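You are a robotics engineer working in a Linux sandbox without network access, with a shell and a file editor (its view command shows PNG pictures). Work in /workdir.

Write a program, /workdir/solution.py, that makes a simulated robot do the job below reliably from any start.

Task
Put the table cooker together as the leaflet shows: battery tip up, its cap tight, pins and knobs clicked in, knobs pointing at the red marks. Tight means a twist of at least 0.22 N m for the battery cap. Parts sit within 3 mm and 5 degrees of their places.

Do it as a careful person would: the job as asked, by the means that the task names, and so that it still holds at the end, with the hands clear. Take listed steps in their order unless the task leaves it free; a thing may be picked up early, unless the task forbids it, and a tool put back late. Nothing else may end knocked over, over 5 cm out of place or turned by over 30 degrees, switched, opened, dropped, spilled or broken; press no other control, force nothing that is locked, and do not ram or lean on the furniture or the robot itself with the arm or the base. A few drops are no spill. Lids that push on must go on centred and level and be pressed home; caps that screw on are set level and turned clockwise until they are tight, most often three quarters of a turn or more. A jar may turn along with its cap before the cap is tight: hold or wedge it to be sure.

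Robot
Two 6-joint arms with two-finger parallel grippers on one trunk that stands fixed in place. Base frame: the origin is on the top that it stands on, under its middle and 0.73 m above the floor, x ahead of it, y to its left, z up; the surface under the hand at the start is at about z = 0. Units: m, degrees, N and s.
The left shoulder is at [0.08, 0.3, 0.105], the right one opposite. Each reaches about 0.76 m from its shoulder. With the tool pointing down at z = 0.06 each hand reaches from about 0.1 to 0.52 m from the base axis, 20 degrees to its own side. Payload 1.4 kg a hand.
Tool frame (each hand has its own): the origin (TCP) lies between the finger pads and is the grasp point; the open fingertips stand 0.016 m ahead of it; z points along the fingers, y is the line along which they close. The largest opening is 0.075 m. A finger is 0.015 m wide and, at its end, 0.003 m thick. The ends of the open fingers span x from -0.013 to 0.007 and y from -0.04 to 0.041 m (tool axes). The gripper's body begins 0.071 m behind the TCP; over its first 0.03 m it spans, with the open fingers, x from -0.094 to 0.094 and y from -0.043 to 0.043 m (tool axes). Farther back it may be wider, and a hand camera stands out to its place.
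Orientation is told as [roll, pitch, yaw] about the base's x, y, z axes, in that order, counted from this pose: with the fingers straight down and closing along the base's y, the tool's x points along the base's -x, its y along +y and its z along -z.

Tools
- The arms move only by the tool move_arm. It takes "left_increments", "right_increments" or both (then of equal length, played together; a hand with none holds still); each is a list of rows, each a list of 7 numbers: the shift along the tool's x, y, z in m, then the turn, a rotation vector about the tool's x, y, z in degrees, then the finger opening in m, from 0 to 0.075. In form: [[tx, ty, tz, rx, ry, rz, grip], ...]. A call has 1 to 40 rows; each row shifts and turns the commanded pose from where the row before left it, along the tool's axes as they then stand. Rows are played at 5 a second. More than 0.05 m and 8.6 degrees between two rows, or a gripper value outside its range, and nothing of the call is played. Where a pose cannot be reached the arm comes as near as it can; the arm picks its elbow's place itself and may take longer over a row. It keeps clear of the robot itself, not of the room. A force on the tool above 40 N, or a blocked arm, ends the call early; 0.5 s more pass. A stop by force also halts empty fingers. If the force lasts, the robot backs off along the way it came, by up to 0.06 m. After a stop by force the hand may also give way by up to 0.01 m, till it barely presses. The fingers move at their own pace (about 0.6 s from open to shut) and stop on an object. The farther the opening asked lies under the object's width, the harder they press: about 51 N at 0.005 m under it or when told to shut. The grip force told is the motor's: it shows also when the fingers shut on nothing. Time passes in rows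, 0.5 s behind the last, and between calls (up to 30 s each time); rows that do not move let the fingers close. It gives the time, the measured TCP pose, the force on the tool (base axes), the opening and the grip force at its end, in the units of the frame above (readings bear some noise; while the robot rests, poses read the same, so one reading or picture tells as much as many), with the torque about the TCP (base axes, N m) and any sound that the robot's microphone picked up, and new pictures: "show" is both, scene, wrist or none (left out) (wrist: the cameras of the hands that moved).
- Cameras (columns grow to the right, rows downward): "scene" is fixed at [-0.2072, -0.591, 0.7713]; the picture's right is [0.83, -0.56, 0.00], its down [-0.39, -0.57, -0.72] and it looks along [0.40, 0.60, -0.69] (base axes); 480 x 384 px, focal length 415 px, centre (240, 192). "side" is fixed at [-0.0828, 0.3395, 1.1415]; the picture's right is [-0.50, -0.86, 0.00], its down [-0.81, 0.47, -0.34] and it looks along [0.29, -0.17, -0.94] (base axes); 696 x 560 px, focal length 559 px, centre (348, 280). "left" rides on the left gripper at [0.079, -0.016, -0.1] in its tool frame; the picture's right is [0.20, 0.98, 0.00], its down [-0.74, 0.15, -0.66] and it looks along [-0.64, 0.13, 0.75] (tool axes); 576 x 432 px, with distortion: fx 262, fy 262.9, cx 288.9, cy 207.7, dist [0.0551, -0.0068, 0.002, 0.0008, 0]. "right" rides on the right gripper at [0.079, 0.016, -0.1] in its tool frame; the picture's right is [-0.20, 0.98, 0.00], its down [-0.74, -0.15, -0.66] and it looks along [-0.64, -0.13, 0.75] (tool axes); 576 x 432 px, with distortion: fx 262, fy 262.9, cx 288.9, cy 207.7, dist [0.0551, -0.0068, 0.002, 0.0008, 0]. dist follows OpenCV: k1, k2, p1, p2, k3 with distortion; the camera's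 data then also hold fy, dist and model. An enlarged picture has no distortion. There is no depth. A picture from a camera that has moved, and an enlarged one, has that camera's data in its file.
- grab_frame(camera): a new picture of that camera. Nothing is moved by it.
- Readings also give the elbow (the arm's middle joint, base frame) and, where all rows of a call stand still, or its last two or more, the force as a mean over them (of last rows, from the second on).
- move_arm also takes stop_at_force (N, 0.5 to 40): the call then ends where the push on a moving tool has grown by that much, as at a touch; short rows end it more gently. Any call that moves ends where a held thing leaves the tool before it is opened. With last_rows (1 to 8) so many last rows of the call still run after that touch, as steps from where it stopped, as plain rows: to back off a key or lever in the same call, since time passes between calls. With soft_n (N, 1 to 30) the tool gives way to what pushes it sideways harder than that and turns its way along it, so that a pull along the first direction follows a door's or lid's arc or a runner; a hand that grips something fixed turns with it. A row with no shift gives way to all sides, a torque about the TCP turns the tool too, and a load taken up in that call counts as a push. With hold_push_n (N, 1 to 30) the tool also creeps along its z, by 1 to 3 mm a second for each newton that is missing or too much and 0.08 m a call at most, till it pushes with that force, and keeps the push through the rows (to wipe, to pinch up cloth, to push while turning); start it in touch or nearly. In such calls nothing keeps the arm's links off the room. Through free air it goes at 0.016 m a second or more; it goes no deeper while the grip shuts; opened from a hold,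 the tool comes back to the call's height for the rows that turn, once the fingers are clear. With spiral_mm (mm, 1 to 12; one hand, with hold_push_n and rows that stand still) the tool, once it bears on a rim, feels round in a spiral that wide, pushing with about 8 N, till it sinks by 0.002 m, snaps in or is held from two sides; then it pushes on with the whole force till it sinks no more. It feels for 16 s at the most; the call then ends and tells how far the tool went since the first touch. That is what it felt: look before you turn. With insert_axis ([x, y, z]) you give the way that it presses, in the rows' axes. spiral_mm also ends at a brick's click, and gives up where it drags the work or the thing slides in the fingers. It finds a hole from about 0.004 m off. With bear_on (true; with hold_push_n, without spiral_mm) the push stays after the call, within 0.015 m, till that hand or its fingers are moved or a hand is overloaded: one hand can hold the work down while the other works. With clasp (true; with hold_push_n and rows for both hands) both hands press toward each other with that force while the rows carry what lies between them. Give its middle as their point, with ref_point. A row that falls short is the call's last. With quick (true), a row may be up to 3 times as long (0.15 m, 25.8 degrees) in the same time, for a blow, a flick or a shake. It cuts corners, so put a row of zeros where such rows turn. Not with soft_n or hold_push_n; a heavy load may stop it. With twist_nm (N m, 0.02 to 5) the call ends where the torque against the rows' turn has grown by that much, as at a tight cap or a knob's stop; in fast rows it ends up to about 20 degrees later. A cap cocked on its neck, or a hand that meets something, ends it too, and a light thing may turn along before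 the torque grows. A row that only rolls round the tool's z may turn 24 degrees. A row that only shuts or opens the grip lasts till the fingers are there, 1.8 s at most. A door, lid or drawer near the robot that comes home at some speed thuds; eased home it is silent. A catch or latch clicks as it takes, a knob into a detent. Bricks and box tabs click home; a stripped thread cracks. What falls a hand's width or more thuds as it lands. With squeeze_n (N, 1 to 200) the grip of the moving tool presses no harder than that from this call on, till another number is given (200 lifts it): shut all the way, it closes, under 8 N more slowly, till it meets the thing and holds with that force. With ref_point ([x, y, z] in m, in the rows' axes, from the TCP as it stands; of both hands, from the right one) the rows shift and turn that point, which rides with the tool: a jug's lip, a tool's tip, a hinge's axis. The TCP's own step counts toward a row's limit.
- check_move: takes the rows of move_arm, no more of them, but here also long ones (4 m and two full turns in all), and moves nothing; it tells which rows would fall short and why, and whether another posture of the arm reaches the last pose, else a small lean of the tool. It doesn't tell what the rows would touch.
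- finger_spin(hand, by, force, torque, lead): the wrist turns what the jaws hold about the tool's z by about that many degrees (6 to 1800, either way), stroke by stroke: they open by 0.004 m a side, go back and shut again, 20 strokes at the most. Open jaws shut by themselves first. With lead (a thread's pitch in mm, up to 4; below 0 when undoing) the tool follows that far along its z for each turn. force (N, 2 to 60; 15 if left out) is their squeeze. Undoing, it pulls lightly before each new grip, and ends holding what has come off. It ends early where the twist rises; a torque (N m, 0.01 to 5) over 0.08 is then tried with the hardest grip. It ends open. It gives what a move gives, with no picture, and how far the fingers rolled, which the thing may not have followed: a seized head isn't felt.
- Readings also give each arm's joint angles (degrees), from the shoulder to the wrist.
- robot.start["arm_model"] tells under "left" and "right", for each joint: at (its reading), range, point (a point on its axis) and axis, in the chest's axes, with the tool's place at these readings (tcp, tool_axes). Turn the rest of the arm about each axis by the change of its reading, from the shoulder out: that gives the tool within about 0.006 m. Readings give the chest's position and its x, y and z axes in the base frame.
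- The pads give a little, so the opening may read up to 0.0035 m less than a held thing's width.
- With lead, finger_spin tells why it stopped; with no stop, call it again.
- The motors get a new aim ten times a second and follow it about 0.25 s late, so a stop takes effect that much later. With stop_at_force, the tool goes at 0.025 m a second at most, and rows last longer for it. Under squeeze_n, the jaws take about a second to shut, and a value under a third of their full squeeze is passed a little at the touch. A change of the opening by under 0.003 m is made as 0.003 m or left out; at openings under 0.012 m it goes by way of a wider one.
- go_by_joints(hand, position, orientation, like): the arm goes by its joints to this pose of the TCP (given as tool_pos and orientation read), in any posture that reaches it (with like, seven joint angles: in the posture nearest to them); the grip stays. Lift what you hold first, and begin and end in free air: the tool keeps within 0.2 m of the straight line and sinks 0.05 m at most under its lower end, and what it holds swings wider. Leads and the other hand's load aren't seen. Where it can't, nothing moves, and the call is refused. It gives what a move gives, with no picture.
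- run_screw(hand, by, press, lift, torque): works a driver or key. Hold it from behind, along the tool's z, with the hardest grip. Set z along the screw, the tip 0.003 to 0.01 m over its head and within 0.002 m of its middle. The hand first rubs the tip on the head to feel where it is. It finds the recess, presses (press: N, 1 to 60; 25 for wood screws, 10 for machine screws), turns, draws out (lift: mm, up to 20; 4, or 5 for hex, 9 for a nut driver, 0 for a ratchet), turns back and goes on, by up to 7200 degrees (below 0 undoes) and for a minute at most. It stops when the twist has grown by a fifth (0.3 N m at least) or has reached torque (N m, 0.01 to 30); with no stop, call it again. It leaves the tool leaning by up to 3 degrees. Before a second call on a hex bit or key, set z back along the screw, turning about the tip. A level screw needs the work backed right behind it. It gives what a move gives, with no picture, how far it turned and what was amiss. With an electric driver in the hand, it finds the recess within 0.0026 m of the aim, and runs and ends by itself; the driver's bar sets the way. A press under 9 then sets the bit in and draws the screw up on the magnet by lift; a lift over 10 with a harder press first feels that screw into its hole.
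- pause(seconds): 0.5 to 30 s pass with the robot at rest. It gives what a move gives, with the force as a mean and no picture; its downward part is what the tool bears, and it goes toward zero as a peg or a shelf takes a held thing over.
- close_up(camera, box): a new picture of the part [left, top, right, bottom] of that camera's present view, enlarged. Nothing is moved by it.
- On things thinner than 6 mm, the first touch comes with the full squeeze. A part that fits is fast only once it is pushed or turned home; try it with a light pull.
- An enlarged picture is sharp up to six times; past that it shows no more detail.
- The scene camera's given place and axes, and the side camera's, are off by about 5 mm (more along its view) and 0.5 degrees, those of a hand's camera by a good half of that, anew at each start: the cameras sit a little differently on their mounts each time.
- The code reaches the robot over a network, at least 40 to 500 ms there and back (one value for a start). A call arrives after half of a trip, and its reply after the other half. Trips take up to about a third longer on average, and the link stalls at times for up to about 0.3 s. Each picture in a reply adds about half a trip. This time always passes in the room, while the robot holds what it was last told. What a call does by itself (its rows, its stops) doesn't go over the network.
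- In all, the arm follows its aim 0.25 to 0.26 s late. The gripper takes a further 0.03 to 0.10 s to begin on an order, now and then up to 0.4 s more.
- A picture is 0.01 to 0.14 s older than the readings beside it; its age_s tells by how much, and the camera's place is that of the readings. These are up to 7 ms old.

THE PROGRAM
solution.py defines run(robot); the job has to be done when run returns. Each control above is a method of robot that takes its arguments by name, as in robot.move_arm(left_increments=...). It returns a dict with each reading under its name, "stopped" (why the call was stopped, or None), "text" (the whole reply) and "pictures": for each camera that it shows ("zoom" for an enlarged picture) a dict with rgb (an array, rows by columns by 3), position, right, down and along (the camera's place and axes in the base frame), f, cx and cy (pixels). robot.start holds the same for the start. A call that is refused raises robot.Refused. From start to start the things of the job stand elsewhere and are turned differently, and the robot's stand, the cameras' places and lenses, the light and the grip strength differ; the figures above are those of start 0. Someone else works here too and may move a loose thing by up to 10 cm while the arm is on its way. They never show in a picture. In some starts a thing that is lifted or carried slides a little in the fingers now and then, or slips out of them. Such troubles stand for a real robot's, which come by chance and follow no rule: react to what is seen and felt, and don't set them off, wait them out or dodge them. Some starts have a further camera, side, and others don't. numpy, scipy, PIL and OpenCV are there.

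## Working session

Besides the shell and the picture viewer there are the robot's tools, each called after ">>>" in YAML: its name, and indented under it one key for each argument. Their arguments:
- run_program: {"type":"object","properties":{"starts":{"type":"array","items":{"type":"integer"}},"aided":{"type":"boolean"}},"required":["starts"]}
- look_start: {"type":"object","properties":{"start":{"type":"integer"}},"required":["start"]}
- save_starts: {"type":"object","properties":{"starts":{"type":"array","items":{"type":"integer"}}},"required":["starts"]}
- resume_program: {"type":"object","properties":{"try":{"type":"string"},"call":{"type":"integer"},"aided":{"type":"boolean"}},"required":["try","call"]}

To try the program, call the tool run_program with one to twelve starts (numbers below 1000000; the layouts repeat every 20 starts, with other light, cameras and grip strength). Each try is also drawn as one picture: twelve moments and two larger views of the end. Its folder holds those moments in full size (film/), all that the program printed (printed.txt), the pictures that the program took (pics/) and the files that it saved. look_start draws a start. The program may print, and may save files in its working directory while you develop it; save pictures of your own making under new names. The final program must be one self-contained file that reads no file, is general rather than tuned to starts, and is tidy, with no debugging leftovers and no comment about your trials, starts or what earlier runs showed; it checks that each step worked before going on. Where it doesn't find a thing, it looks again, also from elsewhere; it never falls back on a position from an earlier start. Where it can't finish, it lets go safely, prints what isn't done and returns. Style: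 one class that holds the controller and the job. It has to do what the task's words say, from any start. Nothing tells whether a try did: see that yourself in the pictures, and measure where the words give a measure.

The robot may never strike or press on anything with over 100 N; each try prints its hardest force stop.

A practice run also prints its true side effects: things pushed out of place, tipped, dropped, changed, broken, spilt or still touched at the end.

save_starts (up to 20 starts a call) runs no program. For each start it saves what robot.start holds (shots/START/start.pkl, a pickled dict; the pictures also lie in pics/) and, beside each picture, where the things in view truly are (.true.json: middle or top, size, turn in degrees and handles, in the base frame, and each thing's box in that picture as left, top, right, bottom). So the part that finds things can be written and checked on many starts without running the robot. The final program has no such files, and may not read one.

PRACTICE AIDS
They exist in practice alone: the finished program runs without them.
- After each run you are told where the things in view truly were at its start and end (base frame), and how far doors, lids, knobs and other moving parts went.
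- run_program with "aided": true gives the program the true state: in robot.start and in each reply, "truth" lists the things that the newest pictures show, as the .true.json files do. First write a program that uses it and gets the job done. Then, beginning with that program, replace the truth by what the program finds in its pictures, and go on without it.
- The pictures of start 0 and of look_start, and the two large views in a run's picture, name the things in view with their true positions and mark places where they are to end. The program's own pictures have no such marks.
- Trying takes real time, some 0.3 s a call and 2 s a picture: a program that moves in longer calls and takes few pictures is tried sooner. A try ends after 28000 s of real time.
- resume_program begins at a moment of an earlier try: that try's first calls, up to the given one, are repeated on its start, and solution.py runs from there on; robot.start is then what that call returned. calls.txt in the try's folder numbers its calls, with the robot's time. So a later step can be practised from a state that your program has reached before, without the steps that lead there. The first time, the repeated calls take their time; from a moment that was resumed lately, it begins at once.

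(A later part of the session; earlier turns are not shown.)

```bash
cd /workdir/dev; cat src/9a_plan.py debug.py pl.py pl2.py sv.py ed.py build.py ../solution.py; ls
```

```text
    # ------------------------------------------------------------ planning

    def site(self, part, T, role):
        """A place where a part is picked up ('source'), put down ('stage') or put in ('seat')."""
        low = apply(T, SKINS[part.kind][:, :3])[:, 2].min()
        rise = FITS[part.kind][0] * MM + .025 if role == 'seat' or low > 2 * MM else .04
        poses, grasps = symmetries(part.kind, T), GRASPS[part.kind]
        if role == 'stage' and len(poses) > 4:
            poses = poses[::3]
        tools = poses @ np.array([grasp.T for grasp in grasps])[:, None]
        costs = np.full((2, *tools.shape[:2]), np.inf)
        for arm, cost in zip(self.arms, costs):
            room = np.minimum(self.postures(arm, tools)[1], self.postures(arm, shift(z=rise) @ tools)[1])
            sight = (tools @ arm.mount)[..., :3, 3] - apply(T, middle_of(part.kind))
            steepness = np.arcsin(sight[..., 2] / norm(sight, axis=-1))
            cost[:] = (np.maximum(1.6 - room / (10 * DEG), 0) ** 2 + 4 * (1 + tools[..., 2, 2]) ** 2
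                       + np.maximum(2 - steepness / (22 * DEG), 0) ** 2 * (2 if role == 'seat' else .5)
                       + np.array([grasp.cost for grasp in grasps])[:, None] / 2)
            cost[(room < 2.5 * DEG) | (tools[..., 2, 2] > -.4)] = np.inf
        return Record(part=part, T=T, role=role, rise=rise, poses=poses, tools=tools, costs=costs,
                      checked=np.zeros(costs.shape, bool))

    def check_site(self, site, a, g):
        """Add the cost of near misses to the best unchecked ways for one arm and grasp; tells if any was due."""
        costs, checked = site.costs[a, g], site.checked[a, g]
        if checked[costs.argmin()] or costs.min() == np.inf:
            return False
        due = [k for k in np.argsort(costs) if not checked[k] and costs[k] < np.inf][:6]
        tools = shift(z=np.array([0, .3, .65, 1]) * site.rise) @ site.tools[g, due][:, None]
        costs[due] += self.crowding(self.arms[a], tools, GRASPS[site.part.kind][g].opening, site.part)
        checked[due] = True
        return True

    def crowding(self, arm, tools, opening, part):
        """For rows of tool poses, a cost for how near hand and arm come to anything but the part."""
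        other, fingers = self.other(arm), 2 * len(FINGER_BALLS)
        reading, other.reading = other.reading, other.park - other.zero
        gap, height = self.gaps(arm, inverse(arm.root, tools.reshape(-1, 4, 4))[0], opening, skip=[part])
        other.reading = reading
        tips, rest, low, high = [values.reshape(len(tools), -1).min(1) for values in (
            gap[:, :fingers], gap[:, fingers:], height[:, :fingers], height[:, fingers:])]
        rest = np.minimum(rest, high)
        cost = np.maximum(1 - tips / .008, 0) ** 2 * 2 + np.maximum(1 - rest / .025, 0) ** 2 * 3
        return np.where((tips > 0) & (rest > 2 * MM) & (low > -.5 * MM), cost, np.inf)

    def stages(self, part):
        """Free places to put a part down on its way."""
        if part.kind == 'pot rest':
            free = [T for T in (*(self.rack.T @ RACK_SLOTS), *(self.cooker.T @ other.seat for other in self.parts
                                                                if other.kind == part.kind and other is not part))
                    if all(norm((T - thing.T)[:3, 3]) > .015 for thing in self.things())]
            return [self.site(part, T, 'seat') for T in free]
        spots, radius = grid((.1, .56), (-.34, .66), .03, 5 * MM).reshape(-1, 3), max(LOOKS[part.kind][1] / 2, .02)
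        room = np.minimum(self.room_at(spots, [part]), ball_gap(np.c_[spots, 0 * spots[:, 0]], POLE)) - radius
        spots = spots[room > .018][np.argsort(-np.minimum(room[room > .018], .05), kind='stable')]
        poses = [T for T in lying_poses(part.kind) if part.kind not in PINS or abs(T[2, 2]) < .1]
        poses = poses[::5] if part.kind in KNOBS else poses[::2]
        spots = spots[self.random.permutation(len(spots))[:600 // len(poses)]]
        return [self.site(part, shift(*spot[:2]) @ T, 'stage') for spot in spots for T in poses]

    def cheapest(self, chains, limit=np.inf):
        """The cheapest chain of sites with, for each of its legs, the arm and the grasp; checked as far as needed."""
        def legs(chain):
            return [first.costs.min(2) + second.costs.min(2) for first, second in zip(chain, chain[1:])]

        totals = np.array([sum(leg.min() for leg in legs(chain)) for chain in chains] + [limit])
        for _ in range(2500):
            k = len(chains) - totals[::-1].argmin()
            if k == len(chains):
                return None
            ways = [np.unravel_index(leg.argmin(), leg.shape) for leg in legs(chains[k])]
            total = sum(leg.min() for leg in legs(chains[k]))
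            if total <= totals[k] and not any(self.check_site(site, *way) for j, way in enumerate(ways)
                                              for site in chains[k][j:j + 2]):
                (a, g), (source, target) = ways[0], chains[k][:2]
                ends = [site.costs[a, g].argmin() for site in (source, target)]
                return Record(cost=total, arm=self.arms[a], grasp=GRASPS[source.part.kind][g], source=source,
                              target=target, take=source.poses[ends[0]], put=target.poses[ends[1]],
                              final=len(chains[k]) == 2)
            totals[k] = total
        return None

    def plan(self, part):
        """The next move of a part, or of its twin: to its seat, or to a place from which that is easier."""
        twins = [twin for twin in self.parts if twin.kind == part.kind and not twin.done and twin.T is not None]
        chains = [(self.site(twin, twin.T, 'source'), self.site(twin, self.cooker.T @ part.seat, 'seat'))
                  for twin in twins]
        direct = self.cheapest(chains)
        if direct and direct.cost < DETOUR + 1:
            return direct
        source, seat = chains[0] if part.kind != 'pot rest' else chains[-1]
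        return self.cheapest([(source, stage, seat) for stage in self.stages(source.part)],
                             direct.cost - DETOUR if direct else np.inf) or direct

"""development wrapper: logs, overlays, checkpoints"""
import sys,os,time,pickle,traceback,functools,subprocess
os.environ.setdefault('OMP_NUM_THREADS','1');os.environ.setdefault('OPENBLAS_NUM_THREADS','1')
import job
from job import *
cv2.setNumThreads(1)
np.set_printoptions(precision=2,suppress=True,linewidth=220)
PAL=np.array([(200,160,110),(255,255,255),(0,0,0),(255,255,0),(255,120,0),(255,0,0),(0,0,255),(130,70,60)],np.uint8)
UN=np.array([1e3]*3+[1/DEG]*3)
def gam(a,g=.65): return (255*(a/255.)**g).astype(np.uint8)
def draw(view,solids,T,scenery=(),im=None,col=(0,255,0),px=8):
    if im is None: im=gam(view.rgb)
    for u,v in model_edges(view,solids,T,scenery,px).pixels-.5: cv2.circle(im,(int(u*16),int(v*16)),9,col,-1,cv2.LINE_AA,4)
    return im
def P(T): return f'[{T[0,3]*1e3:.1f} {T[1,3]*1e3:.1f} {T[2,3]*1e3:.1f} yaw {yaw_of(T)/DEG:.1f} tilt {np.arccos(np.clip(T[2,2],-1,1))/DEG:.1f}]'
def short(x):
    if isinstance(x,Record):
        if hasattr(x,'side'): return x.side
        if hasattr(x,'name'): return x.name+(P(x.T) if x.T is not None else '')
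        if hasattr(x,'rgb'): return f'view{getattr(x,"n","")}'
        if hasattr(x,'score'): return f'fit({x.score:.2f} {P(x.T) if hasattr(x,"T") else ""})'
        return 'rec('+','.join(f'{k}={short(v)}' for k,v in vars(x).items())+')'
    if isinstance(x,np.ndarray): return P(x) if x.shape==(4,4) else str(x) if x.size<13 else f'arr{x.shape}'
    if isinstance(x,(list,tuple)): return '('+','.join(map(short,x))+')' if len(x)<7 else f'list{len(x)}'
    if isinstance(x,float): return f'{x:.4g}'
    return str(x)
def slim(v):
    for k in('tones','labels'): setattr(v,k,None)
    v.blurred={};return v
def fatten(v): v.tones=np.log(v.rgb.astype(np.float32)+20);return v
class Debug(CookerJob):
    TRACE=()
    def __init__(s,robot,state=None):
        s.n=0;s.f=open('log.txt','a');s.depth=0;s.t0=time.time();s.shown=None;os.makedirs('ov',exist_ok=True)
        if state is None: super().__init__(robot)
        else:
            s.__dict__.update(state);s.robot=robot
            for v in s.wide_views: fatten(v)
        if not hasattr(job,'fit0'): job.fit0=job.fit
        def fit(view,solids,T,prior,doubt,scenery=(),*a,**k):
            f=job.fit0(view,solids,T,prior,doubt,scenery,*a,**k);name=next((k for k,v in SHAPES.items() if v is solids),'other')
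            if s.FITS: s.log(f'fit {name} v{getattr(view,"n","")} {f.score:.2f} {P(f.T)} d={offset(prior,f.T)*UN}')
            if hasattr(view,'n'):
                if s.shown is None or s.shown[0] is not view: s.flush();s.shown=(view,{})
                key=(name,tuple((f.T[:3,3]*30).round()))
                if key not in s.shown[1] or s.shown[1][key][0]<f.score: s.shown[1][key]=(f.score,solids,f.T,scenery)
            return f
        job.fit=fit
        for name in s.TRACE: setattr(s,name,s.traced(name,getattr(s,name)))
    FITS=True
    def flush(s):
        if s.shown:
            v,F=s.shown;im=gam(v.rgb)
            for (sc,S,T,sce),col in zip(sorted(F.values(),key=lambda f:-f[0]),[(0,255,0),(255,0,255),(0,255,255)]): draw(v,S,T,sce,im,col)
            cv2.putText(im,str(v.n),(4,16),0,.55,(255,0,0),2);cv2.imwrite(f'ov/{v.n:04d}.jpg',im[:,:,::-1],[1,92]);s.shown=None
    def traced(s,name,f):
        def g(*a,**k):
            s.log(f'> {name} '+' '.join(map(short,a))+' '+' '.join(f'{x}={short(y)}' for x,y in k.items()));s.depth+=1;t=time.process_time()
            try: r=f(*a,**k)
            except Exception as e: s.depth-=1;s.log(f'! {name}: {e!r}');raise
            s.depth-=1;t=time.process_time()-t
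            if r is not None or t>3: s.log(f'< {name} {short(r)} cpu {t:.1f}')
            return r
        return g
    def log(s,*a): print(f'{s.n:4d} '+' '*s.depth+' '.join(map(str,a)),file=s.f,flush=True)
    def call(s,control,**k):
        r=super().call(control,**k);s.n+=1
        t=r.get('text','')
        if r.get('stopped'): s.log('STOPPED',r['stopped'])
        if control in('finger_spin',) or 'sound' in t.lower() or 'heard' in t.lower(): s.log('TEXT',{a:b for a,b in r.items() if not a.startswith(('left_','right_','chest','pictures','text','truth'))})
        return r
    def picture(s,arm,points=None):
        v=super().picture(arm,points);v.n=s.n;s.flush();s.shown=(v,{});return v
    def checkpoint(s,name):
        keep=[(v,v.tones,v.labels,v.blurred) for v in s.wide_views]
        for v in s.wide_views: slim(v)
        st={k:v for k,v in s.__dict__.items() if k not in('robot','f','shown','depth','t0','examined') and not callable(v)};st['reply']={k:v for k,v in s.reply.items() if k!='pictures'}
        pickle.dump(st,open(f'ck_{name}.pkl','wb'));s.log('CHECKPOINT',name,f'real {time.time()-s.t0:.0f} cpu {time.process_time():.0f} clock {s.reply["clock"]}')
        for v,a,b,c in keep: v.tones,v.labels,v.blurred=a,b,c
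def load(path,cls=Debug,robot=None): return cls(robot,pickle.load(open(path,'rb')))
def chart_image(j,f=2):
    w=j.chart[...,0]+1e-9;im=np.stack([j.chart[...,1]/w*255,j.chart[...,1]/w*255,255*(w>1e-6)],-1);C=CELLS.reshape(-1,3)+.004*Z
    for S,T,c in [(j.room.screens,j.room.T,(255,0,0))]+[(SHAPES[t.kind],t.T,(0,200,0)) for t in j.things()]:
        m=(distance(S,apply(inv(T),C))<.003).reshape(w.shape);im[m]=.4*im[m]+.6*np.array(c)
    if j.clutter is not None: im[j.clutter<0]=(255,0,255)
    return cv2.resize(im[::-1,::-1].astype(np.uint8),None,fx=f,fy=f,interpolation=0)
import sys,os,glob;sys.path.insert(0,'/workdir/dev');os.chdir('/tmp')
from debug import *
def show(m):
    G=m.grasp.T;q=lambda T:(inverse(m.arm.root,T@G)[0]/DEG).round().astype(int)[[0,3,4,5]]
    return f"{m.arm.side[0]}{'' if m.final else '>stage'} c{m.cost:.1f} t{np.arccos(-G[2,2])/DEG*np.sign(-G[2,0]):.0f}"
for d in sorted(glob.glob(f'/workdir/runs/{sys.argv[1]}*')):
    j=load(d+'/ck_survey.pkl');out=[]
    for p,(k,x,y,z,a) in zip(j.parts,STEPS): p.seat=shift(x*MM,y*MM,z*MM)@turn(2,a*DEG);p.T=laid_down(k,p.T) if k in PINS else p.T
    for p in j.parts:
        o=p.kind+':';t=time.time()
        for _ in range(3):
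            m=j.plan(p)
            if m is None: o+=' NONE';break
            w=m.source.part;w.T,p.T=p.T,w.T;p.T=m.target.T;o+=' '+show(m)
            if m.final: break
        p.T=j.cooker.T@p.seat;p.done=True;out.append(o+(f' ({time.time()-t:.0f}s)' if time.time()-t>2 else ''))
    print(d[-2:],' | '.join(out))
import sys,os,glob;sys.path.insert(0,'/workdir/dev');os.chdir('/tmp')
from debug import *
def why(j,site,top=4):
    p=site.part;c0=site.costs.copy();R=[]
    for a,g in np.argwhere(site.costs.min(2)<np.inf):
        while j.check_site(site,a,g): pass
        k=site.costs[a,g].argmin() if site.costs[a,g].min()<np.inf else c0[a,g].argmin();G=GRASPS[p.kind][g];arm=j.arms[a];o=j.other(arm);o.reading=o.park-o.zero
        q=inverse(arm.root,shift(z=np.array([0,.3,.65,1])*site.rise)@site.tools[g,k])[0];gap,h=j.gaps(arm,q,G.opening,skip=[p]);F=2*len(FINGER_BALLS)
        R.append((min(site.costs[a,g,k],90+c0[a,g,k]),f"{arm.side[0]} t{np.arccos(-G.T[2,2])/DEG*np.sign(-G.T[2,0]):.0f} c{site.costs[a,g,k]:.1f}({c0[a,g,k]:.1f}) tip{gap[:,:F].min()*1e3:.1f} body{gap[:,F:].min()*1e3:.0f}#{gap[:,F:].min(0).argmin()} h{h[:,:F].min()*1e3:.1f}/{h[:,F:].min()*1e3:.0f}"))
    print('  ',p.kind,site.role,(site.T[:2,3]*1e3).round(),' | '.join(r for _,r in sorted(R)[:top]))
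if __name__=='__main__':
  for arg in sys.argv[2:]:
    s,i=map(int,arg.split(':'));j=load(glob.glob(f'/workdir/runs/{sys.argv[1]}*start{s}')[0]+'/ck_survey.pkl');print(s)
    for n,(p,(k,x,y,z,a)) in enumerate(zip(j.parts,STEPS)):
        p.seat=shift(x*MM,y*MM,z*MM)@turn(2,a*DEG);p.T=laid_down(k,p.T) if k in PINS else p.T
        if n<i: p.T=j.cooker.T@p.seat;p.done=True
    p=j.parts[i];why(j,j.site(p,p.T,'source'));why(j,j.site(p,j.cooker.T@p.seat,'seat'),6 if p.kind in PINS else 3)
import sys,os,glob;sys.path.insert(0,'/workdir/dev');os.chdir('/tmp')
from debug import *
from truth import truth
for d in sorted(glob.glob(f'/workdir/runs/{sys.argv[1]}*')):
    s=int(d.split('start')[1]);L=open(d+'/log.txt').read()
    if not os.path.exists(d+'/ck_survey.pkl'): print(s,'none');continue
    j=load(d+'/ck_survey.pkl');E=[]
    for (k,x,y,z),yaw in truth(s).items():
        c=[norm(apply(t.T,middle_of(k) if k!='cooker' else [.011,-.042,0])[:2]-[x,y]) for t in j.things() if t.kind==k];E.append((round(min(c+[9])*1e3),k))
    print(s,'n',j.n,'views',L.count('> best_view'),'zooms',L.count('> identify'),'rms',[l for l in L.split('\n') if 'CAL' in l][-1][-14:],sorted(E)[-2:],'med',np.median([e[0] for e in E]),[p.kind for p in j.missing()],[l for l in L.split('\n') if 'ROOM' in l][-1][10:].replace('array','').replace(' 0.0 yaw','').replace('tilt 0.0',''),[l for l in L.split('\n') if 'CHECKPOINT survey' in l][0][23:])
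def sub(name,old,new,count=1):
    import glob
    f=glob.glob(f'/workdir/dev/src/{name}*.py')[0];s=open(f).read();assert s.count(old)>=1,(name,old);assert count!=1 or s.count(old)==1,('many',old)
    open(f,'w').write(s.replace(old,new))
def between(name,start,end,new):
    import glob
    f=glob.glob(f'/workdir/dev/src/{name}*.py')[0];s=open(f).read();a=s.index(start);b=s.index(end,a+1) if end else len(s)
    open(f,'w').write(s[:a]+new+s[b:])
import glob
open('/workdir/dev/job.py','w').write(''.join(open(f).read() for f in sorted(glob.glob('/workdir/dev/src/*.py'))))
import sys;sys.path.insert(0,'/workdir/dev')
from debug import *
class D(Debug):
    TRACE=('identify','find_rack','best_view','sight_cooker')
    def solve_calibration(s,seen):
        r=super().solve_calibration(seen);s.log('CAL',P(s.cooker.T),'rms',np.sqrt((r*r).mean()).round(2),'max',abs(r).max().round(1))
    def measure_room(s):
        super().measure_room();s.log('ROOM',P(s.room.T),[(x.low[:2]*1e3,round(x.high[1]*1e3)) for x in s.room.screens[2:]])
def run(robot):
    j=D(robot)
    try:
        j.prepare();j.checkpoint('cal');j.survey()
        for p in j.things(): j.log('FOUND',short(p))
        print([p.name for p in j.missing()]);j.checkpoint('survey')
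    except Exception: j.log(traceback.format_exc());print(traceback.format_exc()[-600:])
    j.flush();cv2.imwrite('chart.png',chart_image(j)[:,:,::-1])
V16.pkl
__pycache__
build.py
cal1.py
cal2.py
cal3.py
cal4.py
cal5.py
debug.py
ed.py
ex.py
f1.py
f2.py
f3.py
f4.py
f5.py
f6.py
f7.py
geo.py
job.py
kin.py
m_cooker.py
m_parts.py
ovs.py
pl.py
pl2.py
shape.py
show.py
src
sv.py
truth.py
```

View /workdir/start0/pics/000_side.png

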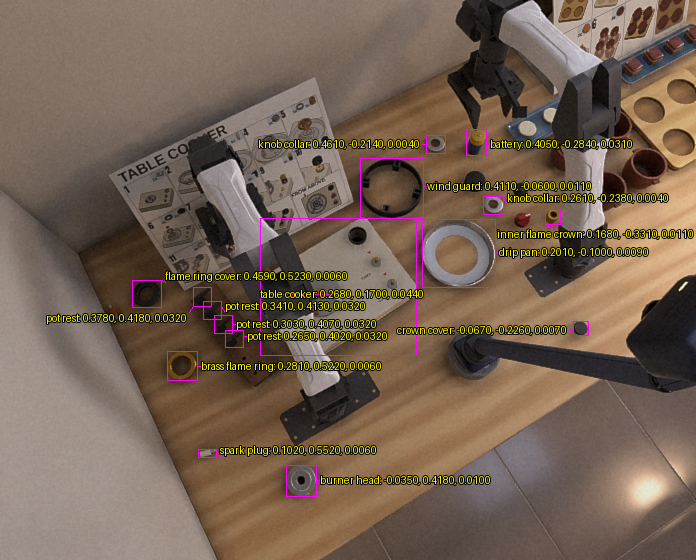

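```bash
cd /workdir/dev; cat show.py ovs.py truth.py; ls /workdir /workdir/runs/013_start20; head -c 1500 /workdir/runs/013_start20/calls.txt; python pl.py 013
```

```text
import cv2,numpy as np
def sheet(ims,name='/tmp/a.png',cols=3,size=None):
    ims=[cv2.resize(i,size,interpolation=cv2.INTER_AREA if size[0]<i.shape[1] else cv2.INTER_CUBIC) if size else i for i in ims]
    H=max(i.shape[0] for i in ims);W=max(i.shape[1] for i in ims)
    ims=[np.pad(i,((0,H-i.shape[0]),(0,W-i.shape[1]),(0,0))) for i in ims]
    while len(ims)%cols: ims.append(np.zeros_like(ims[0]))
    cv2.imwrite(name,np.vstack([np.hstack(ims[j:j+cols]) for j in range(0,len(ims),cols)])[:,:,::-1])
from kin import *
def rectify(pic,T,o,a,b,ra,rb,s=4,grid=10,gamma=.6):
    """T: frame in camera; plane o + u a + v b (mm); u to the right, v upward"""
    u=np.arange(ra[0]*s,ra[1]*s)/s;v=np.arange(rb[1]*s,rb[0]*s,-1)/s;U,V=np.meshgrid(u,v)
    X=(np.array(o)+U[...,None]*a+V[...,None]*b)*1e-3;uv=project(pic,apply(T,X)).astype(np.float32)-.5
    im=cv2.remap((255*(pic['rgb']/255.)**gamma).astype(np.uint8),uv[...,0],uv[...,1],cv2.INTER_CUBIC);ov=im.copy()
    for x in range(int(np.ceil(ra[0]/grid))*grid,ra[1],grid):
        c=int((x-ra[0])*s);cv2.line(ov,(c,0),(c,9999),(255,0,0) if x==0 else(0,255,255),1);cv2.putText(im,str(x),(c+1,12),0,.35,(255,0,0))
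    for y in range(int(np.ceil(rb[0]/grid))*grid,rb[1],grid):
        c=int((rb[1]-y)*s);cv2.line(ov,(0,c),(9999,c),(255,0,0) if y==0 else(0,255,255),1);cv2.putText(im,str(y),(1,c-1),0,.35,(255,0,0))
    return cv2.addWeighted(im,.7,ov,.3,0)
import sys,glob,cv2;sys.path.insert(0,'/workdir/dev')
from show import sheet
d=glob.glob(f'/workdir/runs/{sys.argv[1]}')[0];a,b=int(sys.argv[2]),int(sys.argv[3]);w=int(sys.argv[4]) if len(sys.argv)>4 else 384
F=[f for f in sorted(glob.glob(d+'/ov/*.jpg')) if a<=int(f[-8:-4])<=b]
sheet([cv2.imread(f)[:,:,::-1] for f in F],'/tmp/a.png',min(len(F),1750//w),(w,w*3//4))
import json,glob
NAMES={'table cooker':'cooker','drip pan':'drip pan','burner head':'burner head','inner flame crown':'crown','brass flame ring':'flame ring','flame ring cover':'ring cover','crown cover':'crown cover','wind guard':'wind guard','battery':'battery','knob collar':'collar','pot rest':'pot rest','spark plug':'white pin','flame sensor':'copper pin'}
def truth(s):
    out={}
    for f in glob.glob(f'/workdir/shots/{s%20}/pics/*.true.json'):
        for t in json.load(open(f))['things']: out[(NAMES.get(t['name'],t['name']),*t['centre'])]=t['yaw']
    return out
/workdir:
dev
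pics
runs
shots
solution.py
start0

/workdir/runs/013_start20:
calls.txt
chart.png
ck_cal.pkl
ck_survey.pkl
film
film.png
log.txt
ov
pics
printed.txt
solution.py
1 4.6 s move_arm
2 9.2 s move_arm
3 9.3 s grab_frame
4 10.5 s grab_frame
5 17.9 s move_arm
6 17.9 s grab_frame
7 18.4 s close_up
8 27.9 s move_arm
9 32.1 s move_arm
10 32.2 s grab_frame
11 32.6 s close_up
12 41.9 s move_arm
13 42.0 s grab_frame
14 42.4 s close_up
15 50.0 s move_arm
16 50.1 s grab_frame
17 50.6 s close_up
18 58.6 s move_arm
19 58.6 s grab_frame
20 60.3 s close_up
21 68.1 s move_arm
22 68.2 s grab_frame
23 68.7 s close_up
24 73.5 s move_arm
25 79.1 s move_arm
26 79.2 s grab_frame
27 79.6 s close_up
28 87.3 s move_arm
29 87.4 s grab_frame
30 87.8 s close_up
31 96.7 s move_arm
32 96.8 s grab_frame
33 97.2 s close_up
34 107.1 s move_arm
35 108.9 s move_arm
36 108.9 s grab_frame
37 109.4 s close_up
38 119.3 s move_arm
39 122.0 s move_arm
40 122.1 s grab_frame
41 122.6 s close_up
42 132.4 s move_arm
43 135.8 s move_arm
44 135.9 s grab_frame
45 136.3 s close_up
46 145.4 s move_arm
47 145.5 s grab_frame
48 146.1 s close_up
49 146.4 s close_up
50 146.7 s close_up
51 147.1 s close_up
52 147.8 s close_up
53 152.9 s move_arm
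54 153.0 s grab_frame
55 154.7 s close_up
56 155.5 s close_up
57 156.2 s close_up
58 161.6 s move_arm
59 169.8 s move_arm
60 169.9 s grab_frame
61 171.5 s close_up
62 172.0 s close_up
63 172.2 s close_up
64 181.7 s move_arm
65 183.7 s move_arm
66 183.8 s grab_frame
67 193.1 s move_arm
68 194.1 s move_arm
69 194.2 s grab_frame
70 200.1 s move_arm
71 200.2 s grab_frame
72 201.8 s close_up
73 202.3 s close_up
74 202.6 s close_up
75 203.2 s close_up
76 2020 drip pan: r c1.0 t36 | copper pin: NONE | white pin: l>stage c6.8 t120 l c4.0 t-45 (4s) | burner head: l c0.4 t10 | flame ring: l c0.1 t0 | crown: r>stage c2.9 t-20 l c1.5 t10 | ring cover: l c0.7 t10 | crown cover: r>stage c1.4 t-10 l c1.3 t10 | wind guard: NONE (2s) | pot rest: l c1.0 t0 | pot rest: l c0.1 t10 | pot rest: l c0.3 t10 | pot rest: l c0.4 t10 | battery: r c0.9 t20 | cap: r c0.7 t-10 | collar: r c1.5 t10 | collar: r c1.5 t0 | black knob: r c0.3 t10 | red knob: r c1.2 t10
21 drip pan: r c1.0 t36 | copper pin: l>stage c4.4 t-90 l c4.4 t-45 (7s) | white pin: l>stage c4.3 t-105 l c4.2 t-45 (6s) | burner head: l c0.4 t10 | flame ring: l c3.0 t-20 | crown: r>stage c1.5 t0 l c1.5 t10 | ring cover: l c0.4 t10 | crown cover: r>stage c1.3 t0 l c1.3 t10 | wind guard: NONE | pot rest: l c1.6 t0 | pot rest: l c0.1 t10 | pot rest: l c0.3 t10 | pot rest: l c2.0 t0 | battery: r c2.2 t30 | cap: r c1.2 t20 | collar: r c2.1 t-20 | collar: r c1.8 t-10 | black knob: r c3.4 t10 | red knob: r c1.3 t20
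22 drip pan: r c1.2 t-38 | copper pin: NONE | white pin: l c4.6 t-45 | burner head: l c0.4 t0 | flame ring: l c0.7 t-20 | crown: l c2.7 t-20 | ring cover: l c1.0 t20 | crown cover: r>stage c3.5 t30 l c1.3 t10 | wind guard: NONE | pot rest: l c2.4 t0 | pot rest: l c0.1 t10 | pot rest: l c0.1 t10 | pot rest: l c1.6 t0 | battery: l c2.8 t30 | cap: l c0.3 t0 | collar: l c1.5 t0 | collar: l c1.5 t0 | black knob: l c1.0 t-10 | red knob: l c0.2 t0
24 drip pan: l c1.2 t36 | copper pin: l>stage c4.1 t-75 l c4.0 t-45 (7s) | white pin: NONE | burner head: l c0.4 t10 | flame ring: l c0.8 t-20 | crown: l c1.5 t10 | ring cover: l c2.4 t-20 | crown cover: l c2.8 t20 | wind guard: NONE | pot rest: NONE | pot rest: l c0.4 t20 | pot rest: l c0.4 t20 | pot rest: l>stage c4.6 t20 l c1.8 t0 | battery: r>stage c1.1 t0 l c0.9 t20 | cap: l c0.5 t-10 | collar: l c1.5 t0 | collar: r>stage c2.6 t-20 l c1.5 t0 | black knob: NONE | red knob: l c0.5 t0
26 drip pan: r c1.9 t-38 | copper pin: NONE (5s) | white pin: l>stage c6.7 t105 l c4.6 t-45 (2s) | burner head: l c1.3 t20 | flame ring: l c0.2 t10 | crown: r>stage c2.1 t-10 l c1.6 t10 | ring cover: NONE | crown cover: r>stage c5.6 t30 l c1.4 t10 | wind guard: NONE | pot rest: NONE | pot rest: l c0.6 t20 | pot rest: l c0.7 t10 | pot rest: l>stage c4.4 t0 l c3.4 t-10 | battery: r>stage c1.1 t10 l c0.9 t20 | cap: l c0.5 t-10 | collar: l c1.6 t-10 | collar: l c1.8 t-10 | black knob: l c1.0 t-10 | red knob: l c1.6 t20
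29 drip pan: r c1.0 t36 | copper pin: NONE | white pin: NONE (5s) | burner head: l c0.4 t10 | flame ring: l c0.5 t-10 | crown: l c1.7 t-10 | ring cover: l c3.3 t20 | crown cover: r>stage c1.5 t-10 l c1.3 t10 | wind guard: NONE (4s) | pot rest: l c0.8 t-10 | pot rest: l c0.1 t10 | pot rest: l c0.2 t-10 | pot rest: l c0.5 t10 | battery: r c0.9 t20 | cap: r c0.8 t-10 | collar: r c1.5 t10 | collar: r c1.6 t-10 | black knob: r c0.3 t10 | red knob: r c0.5 t10
```

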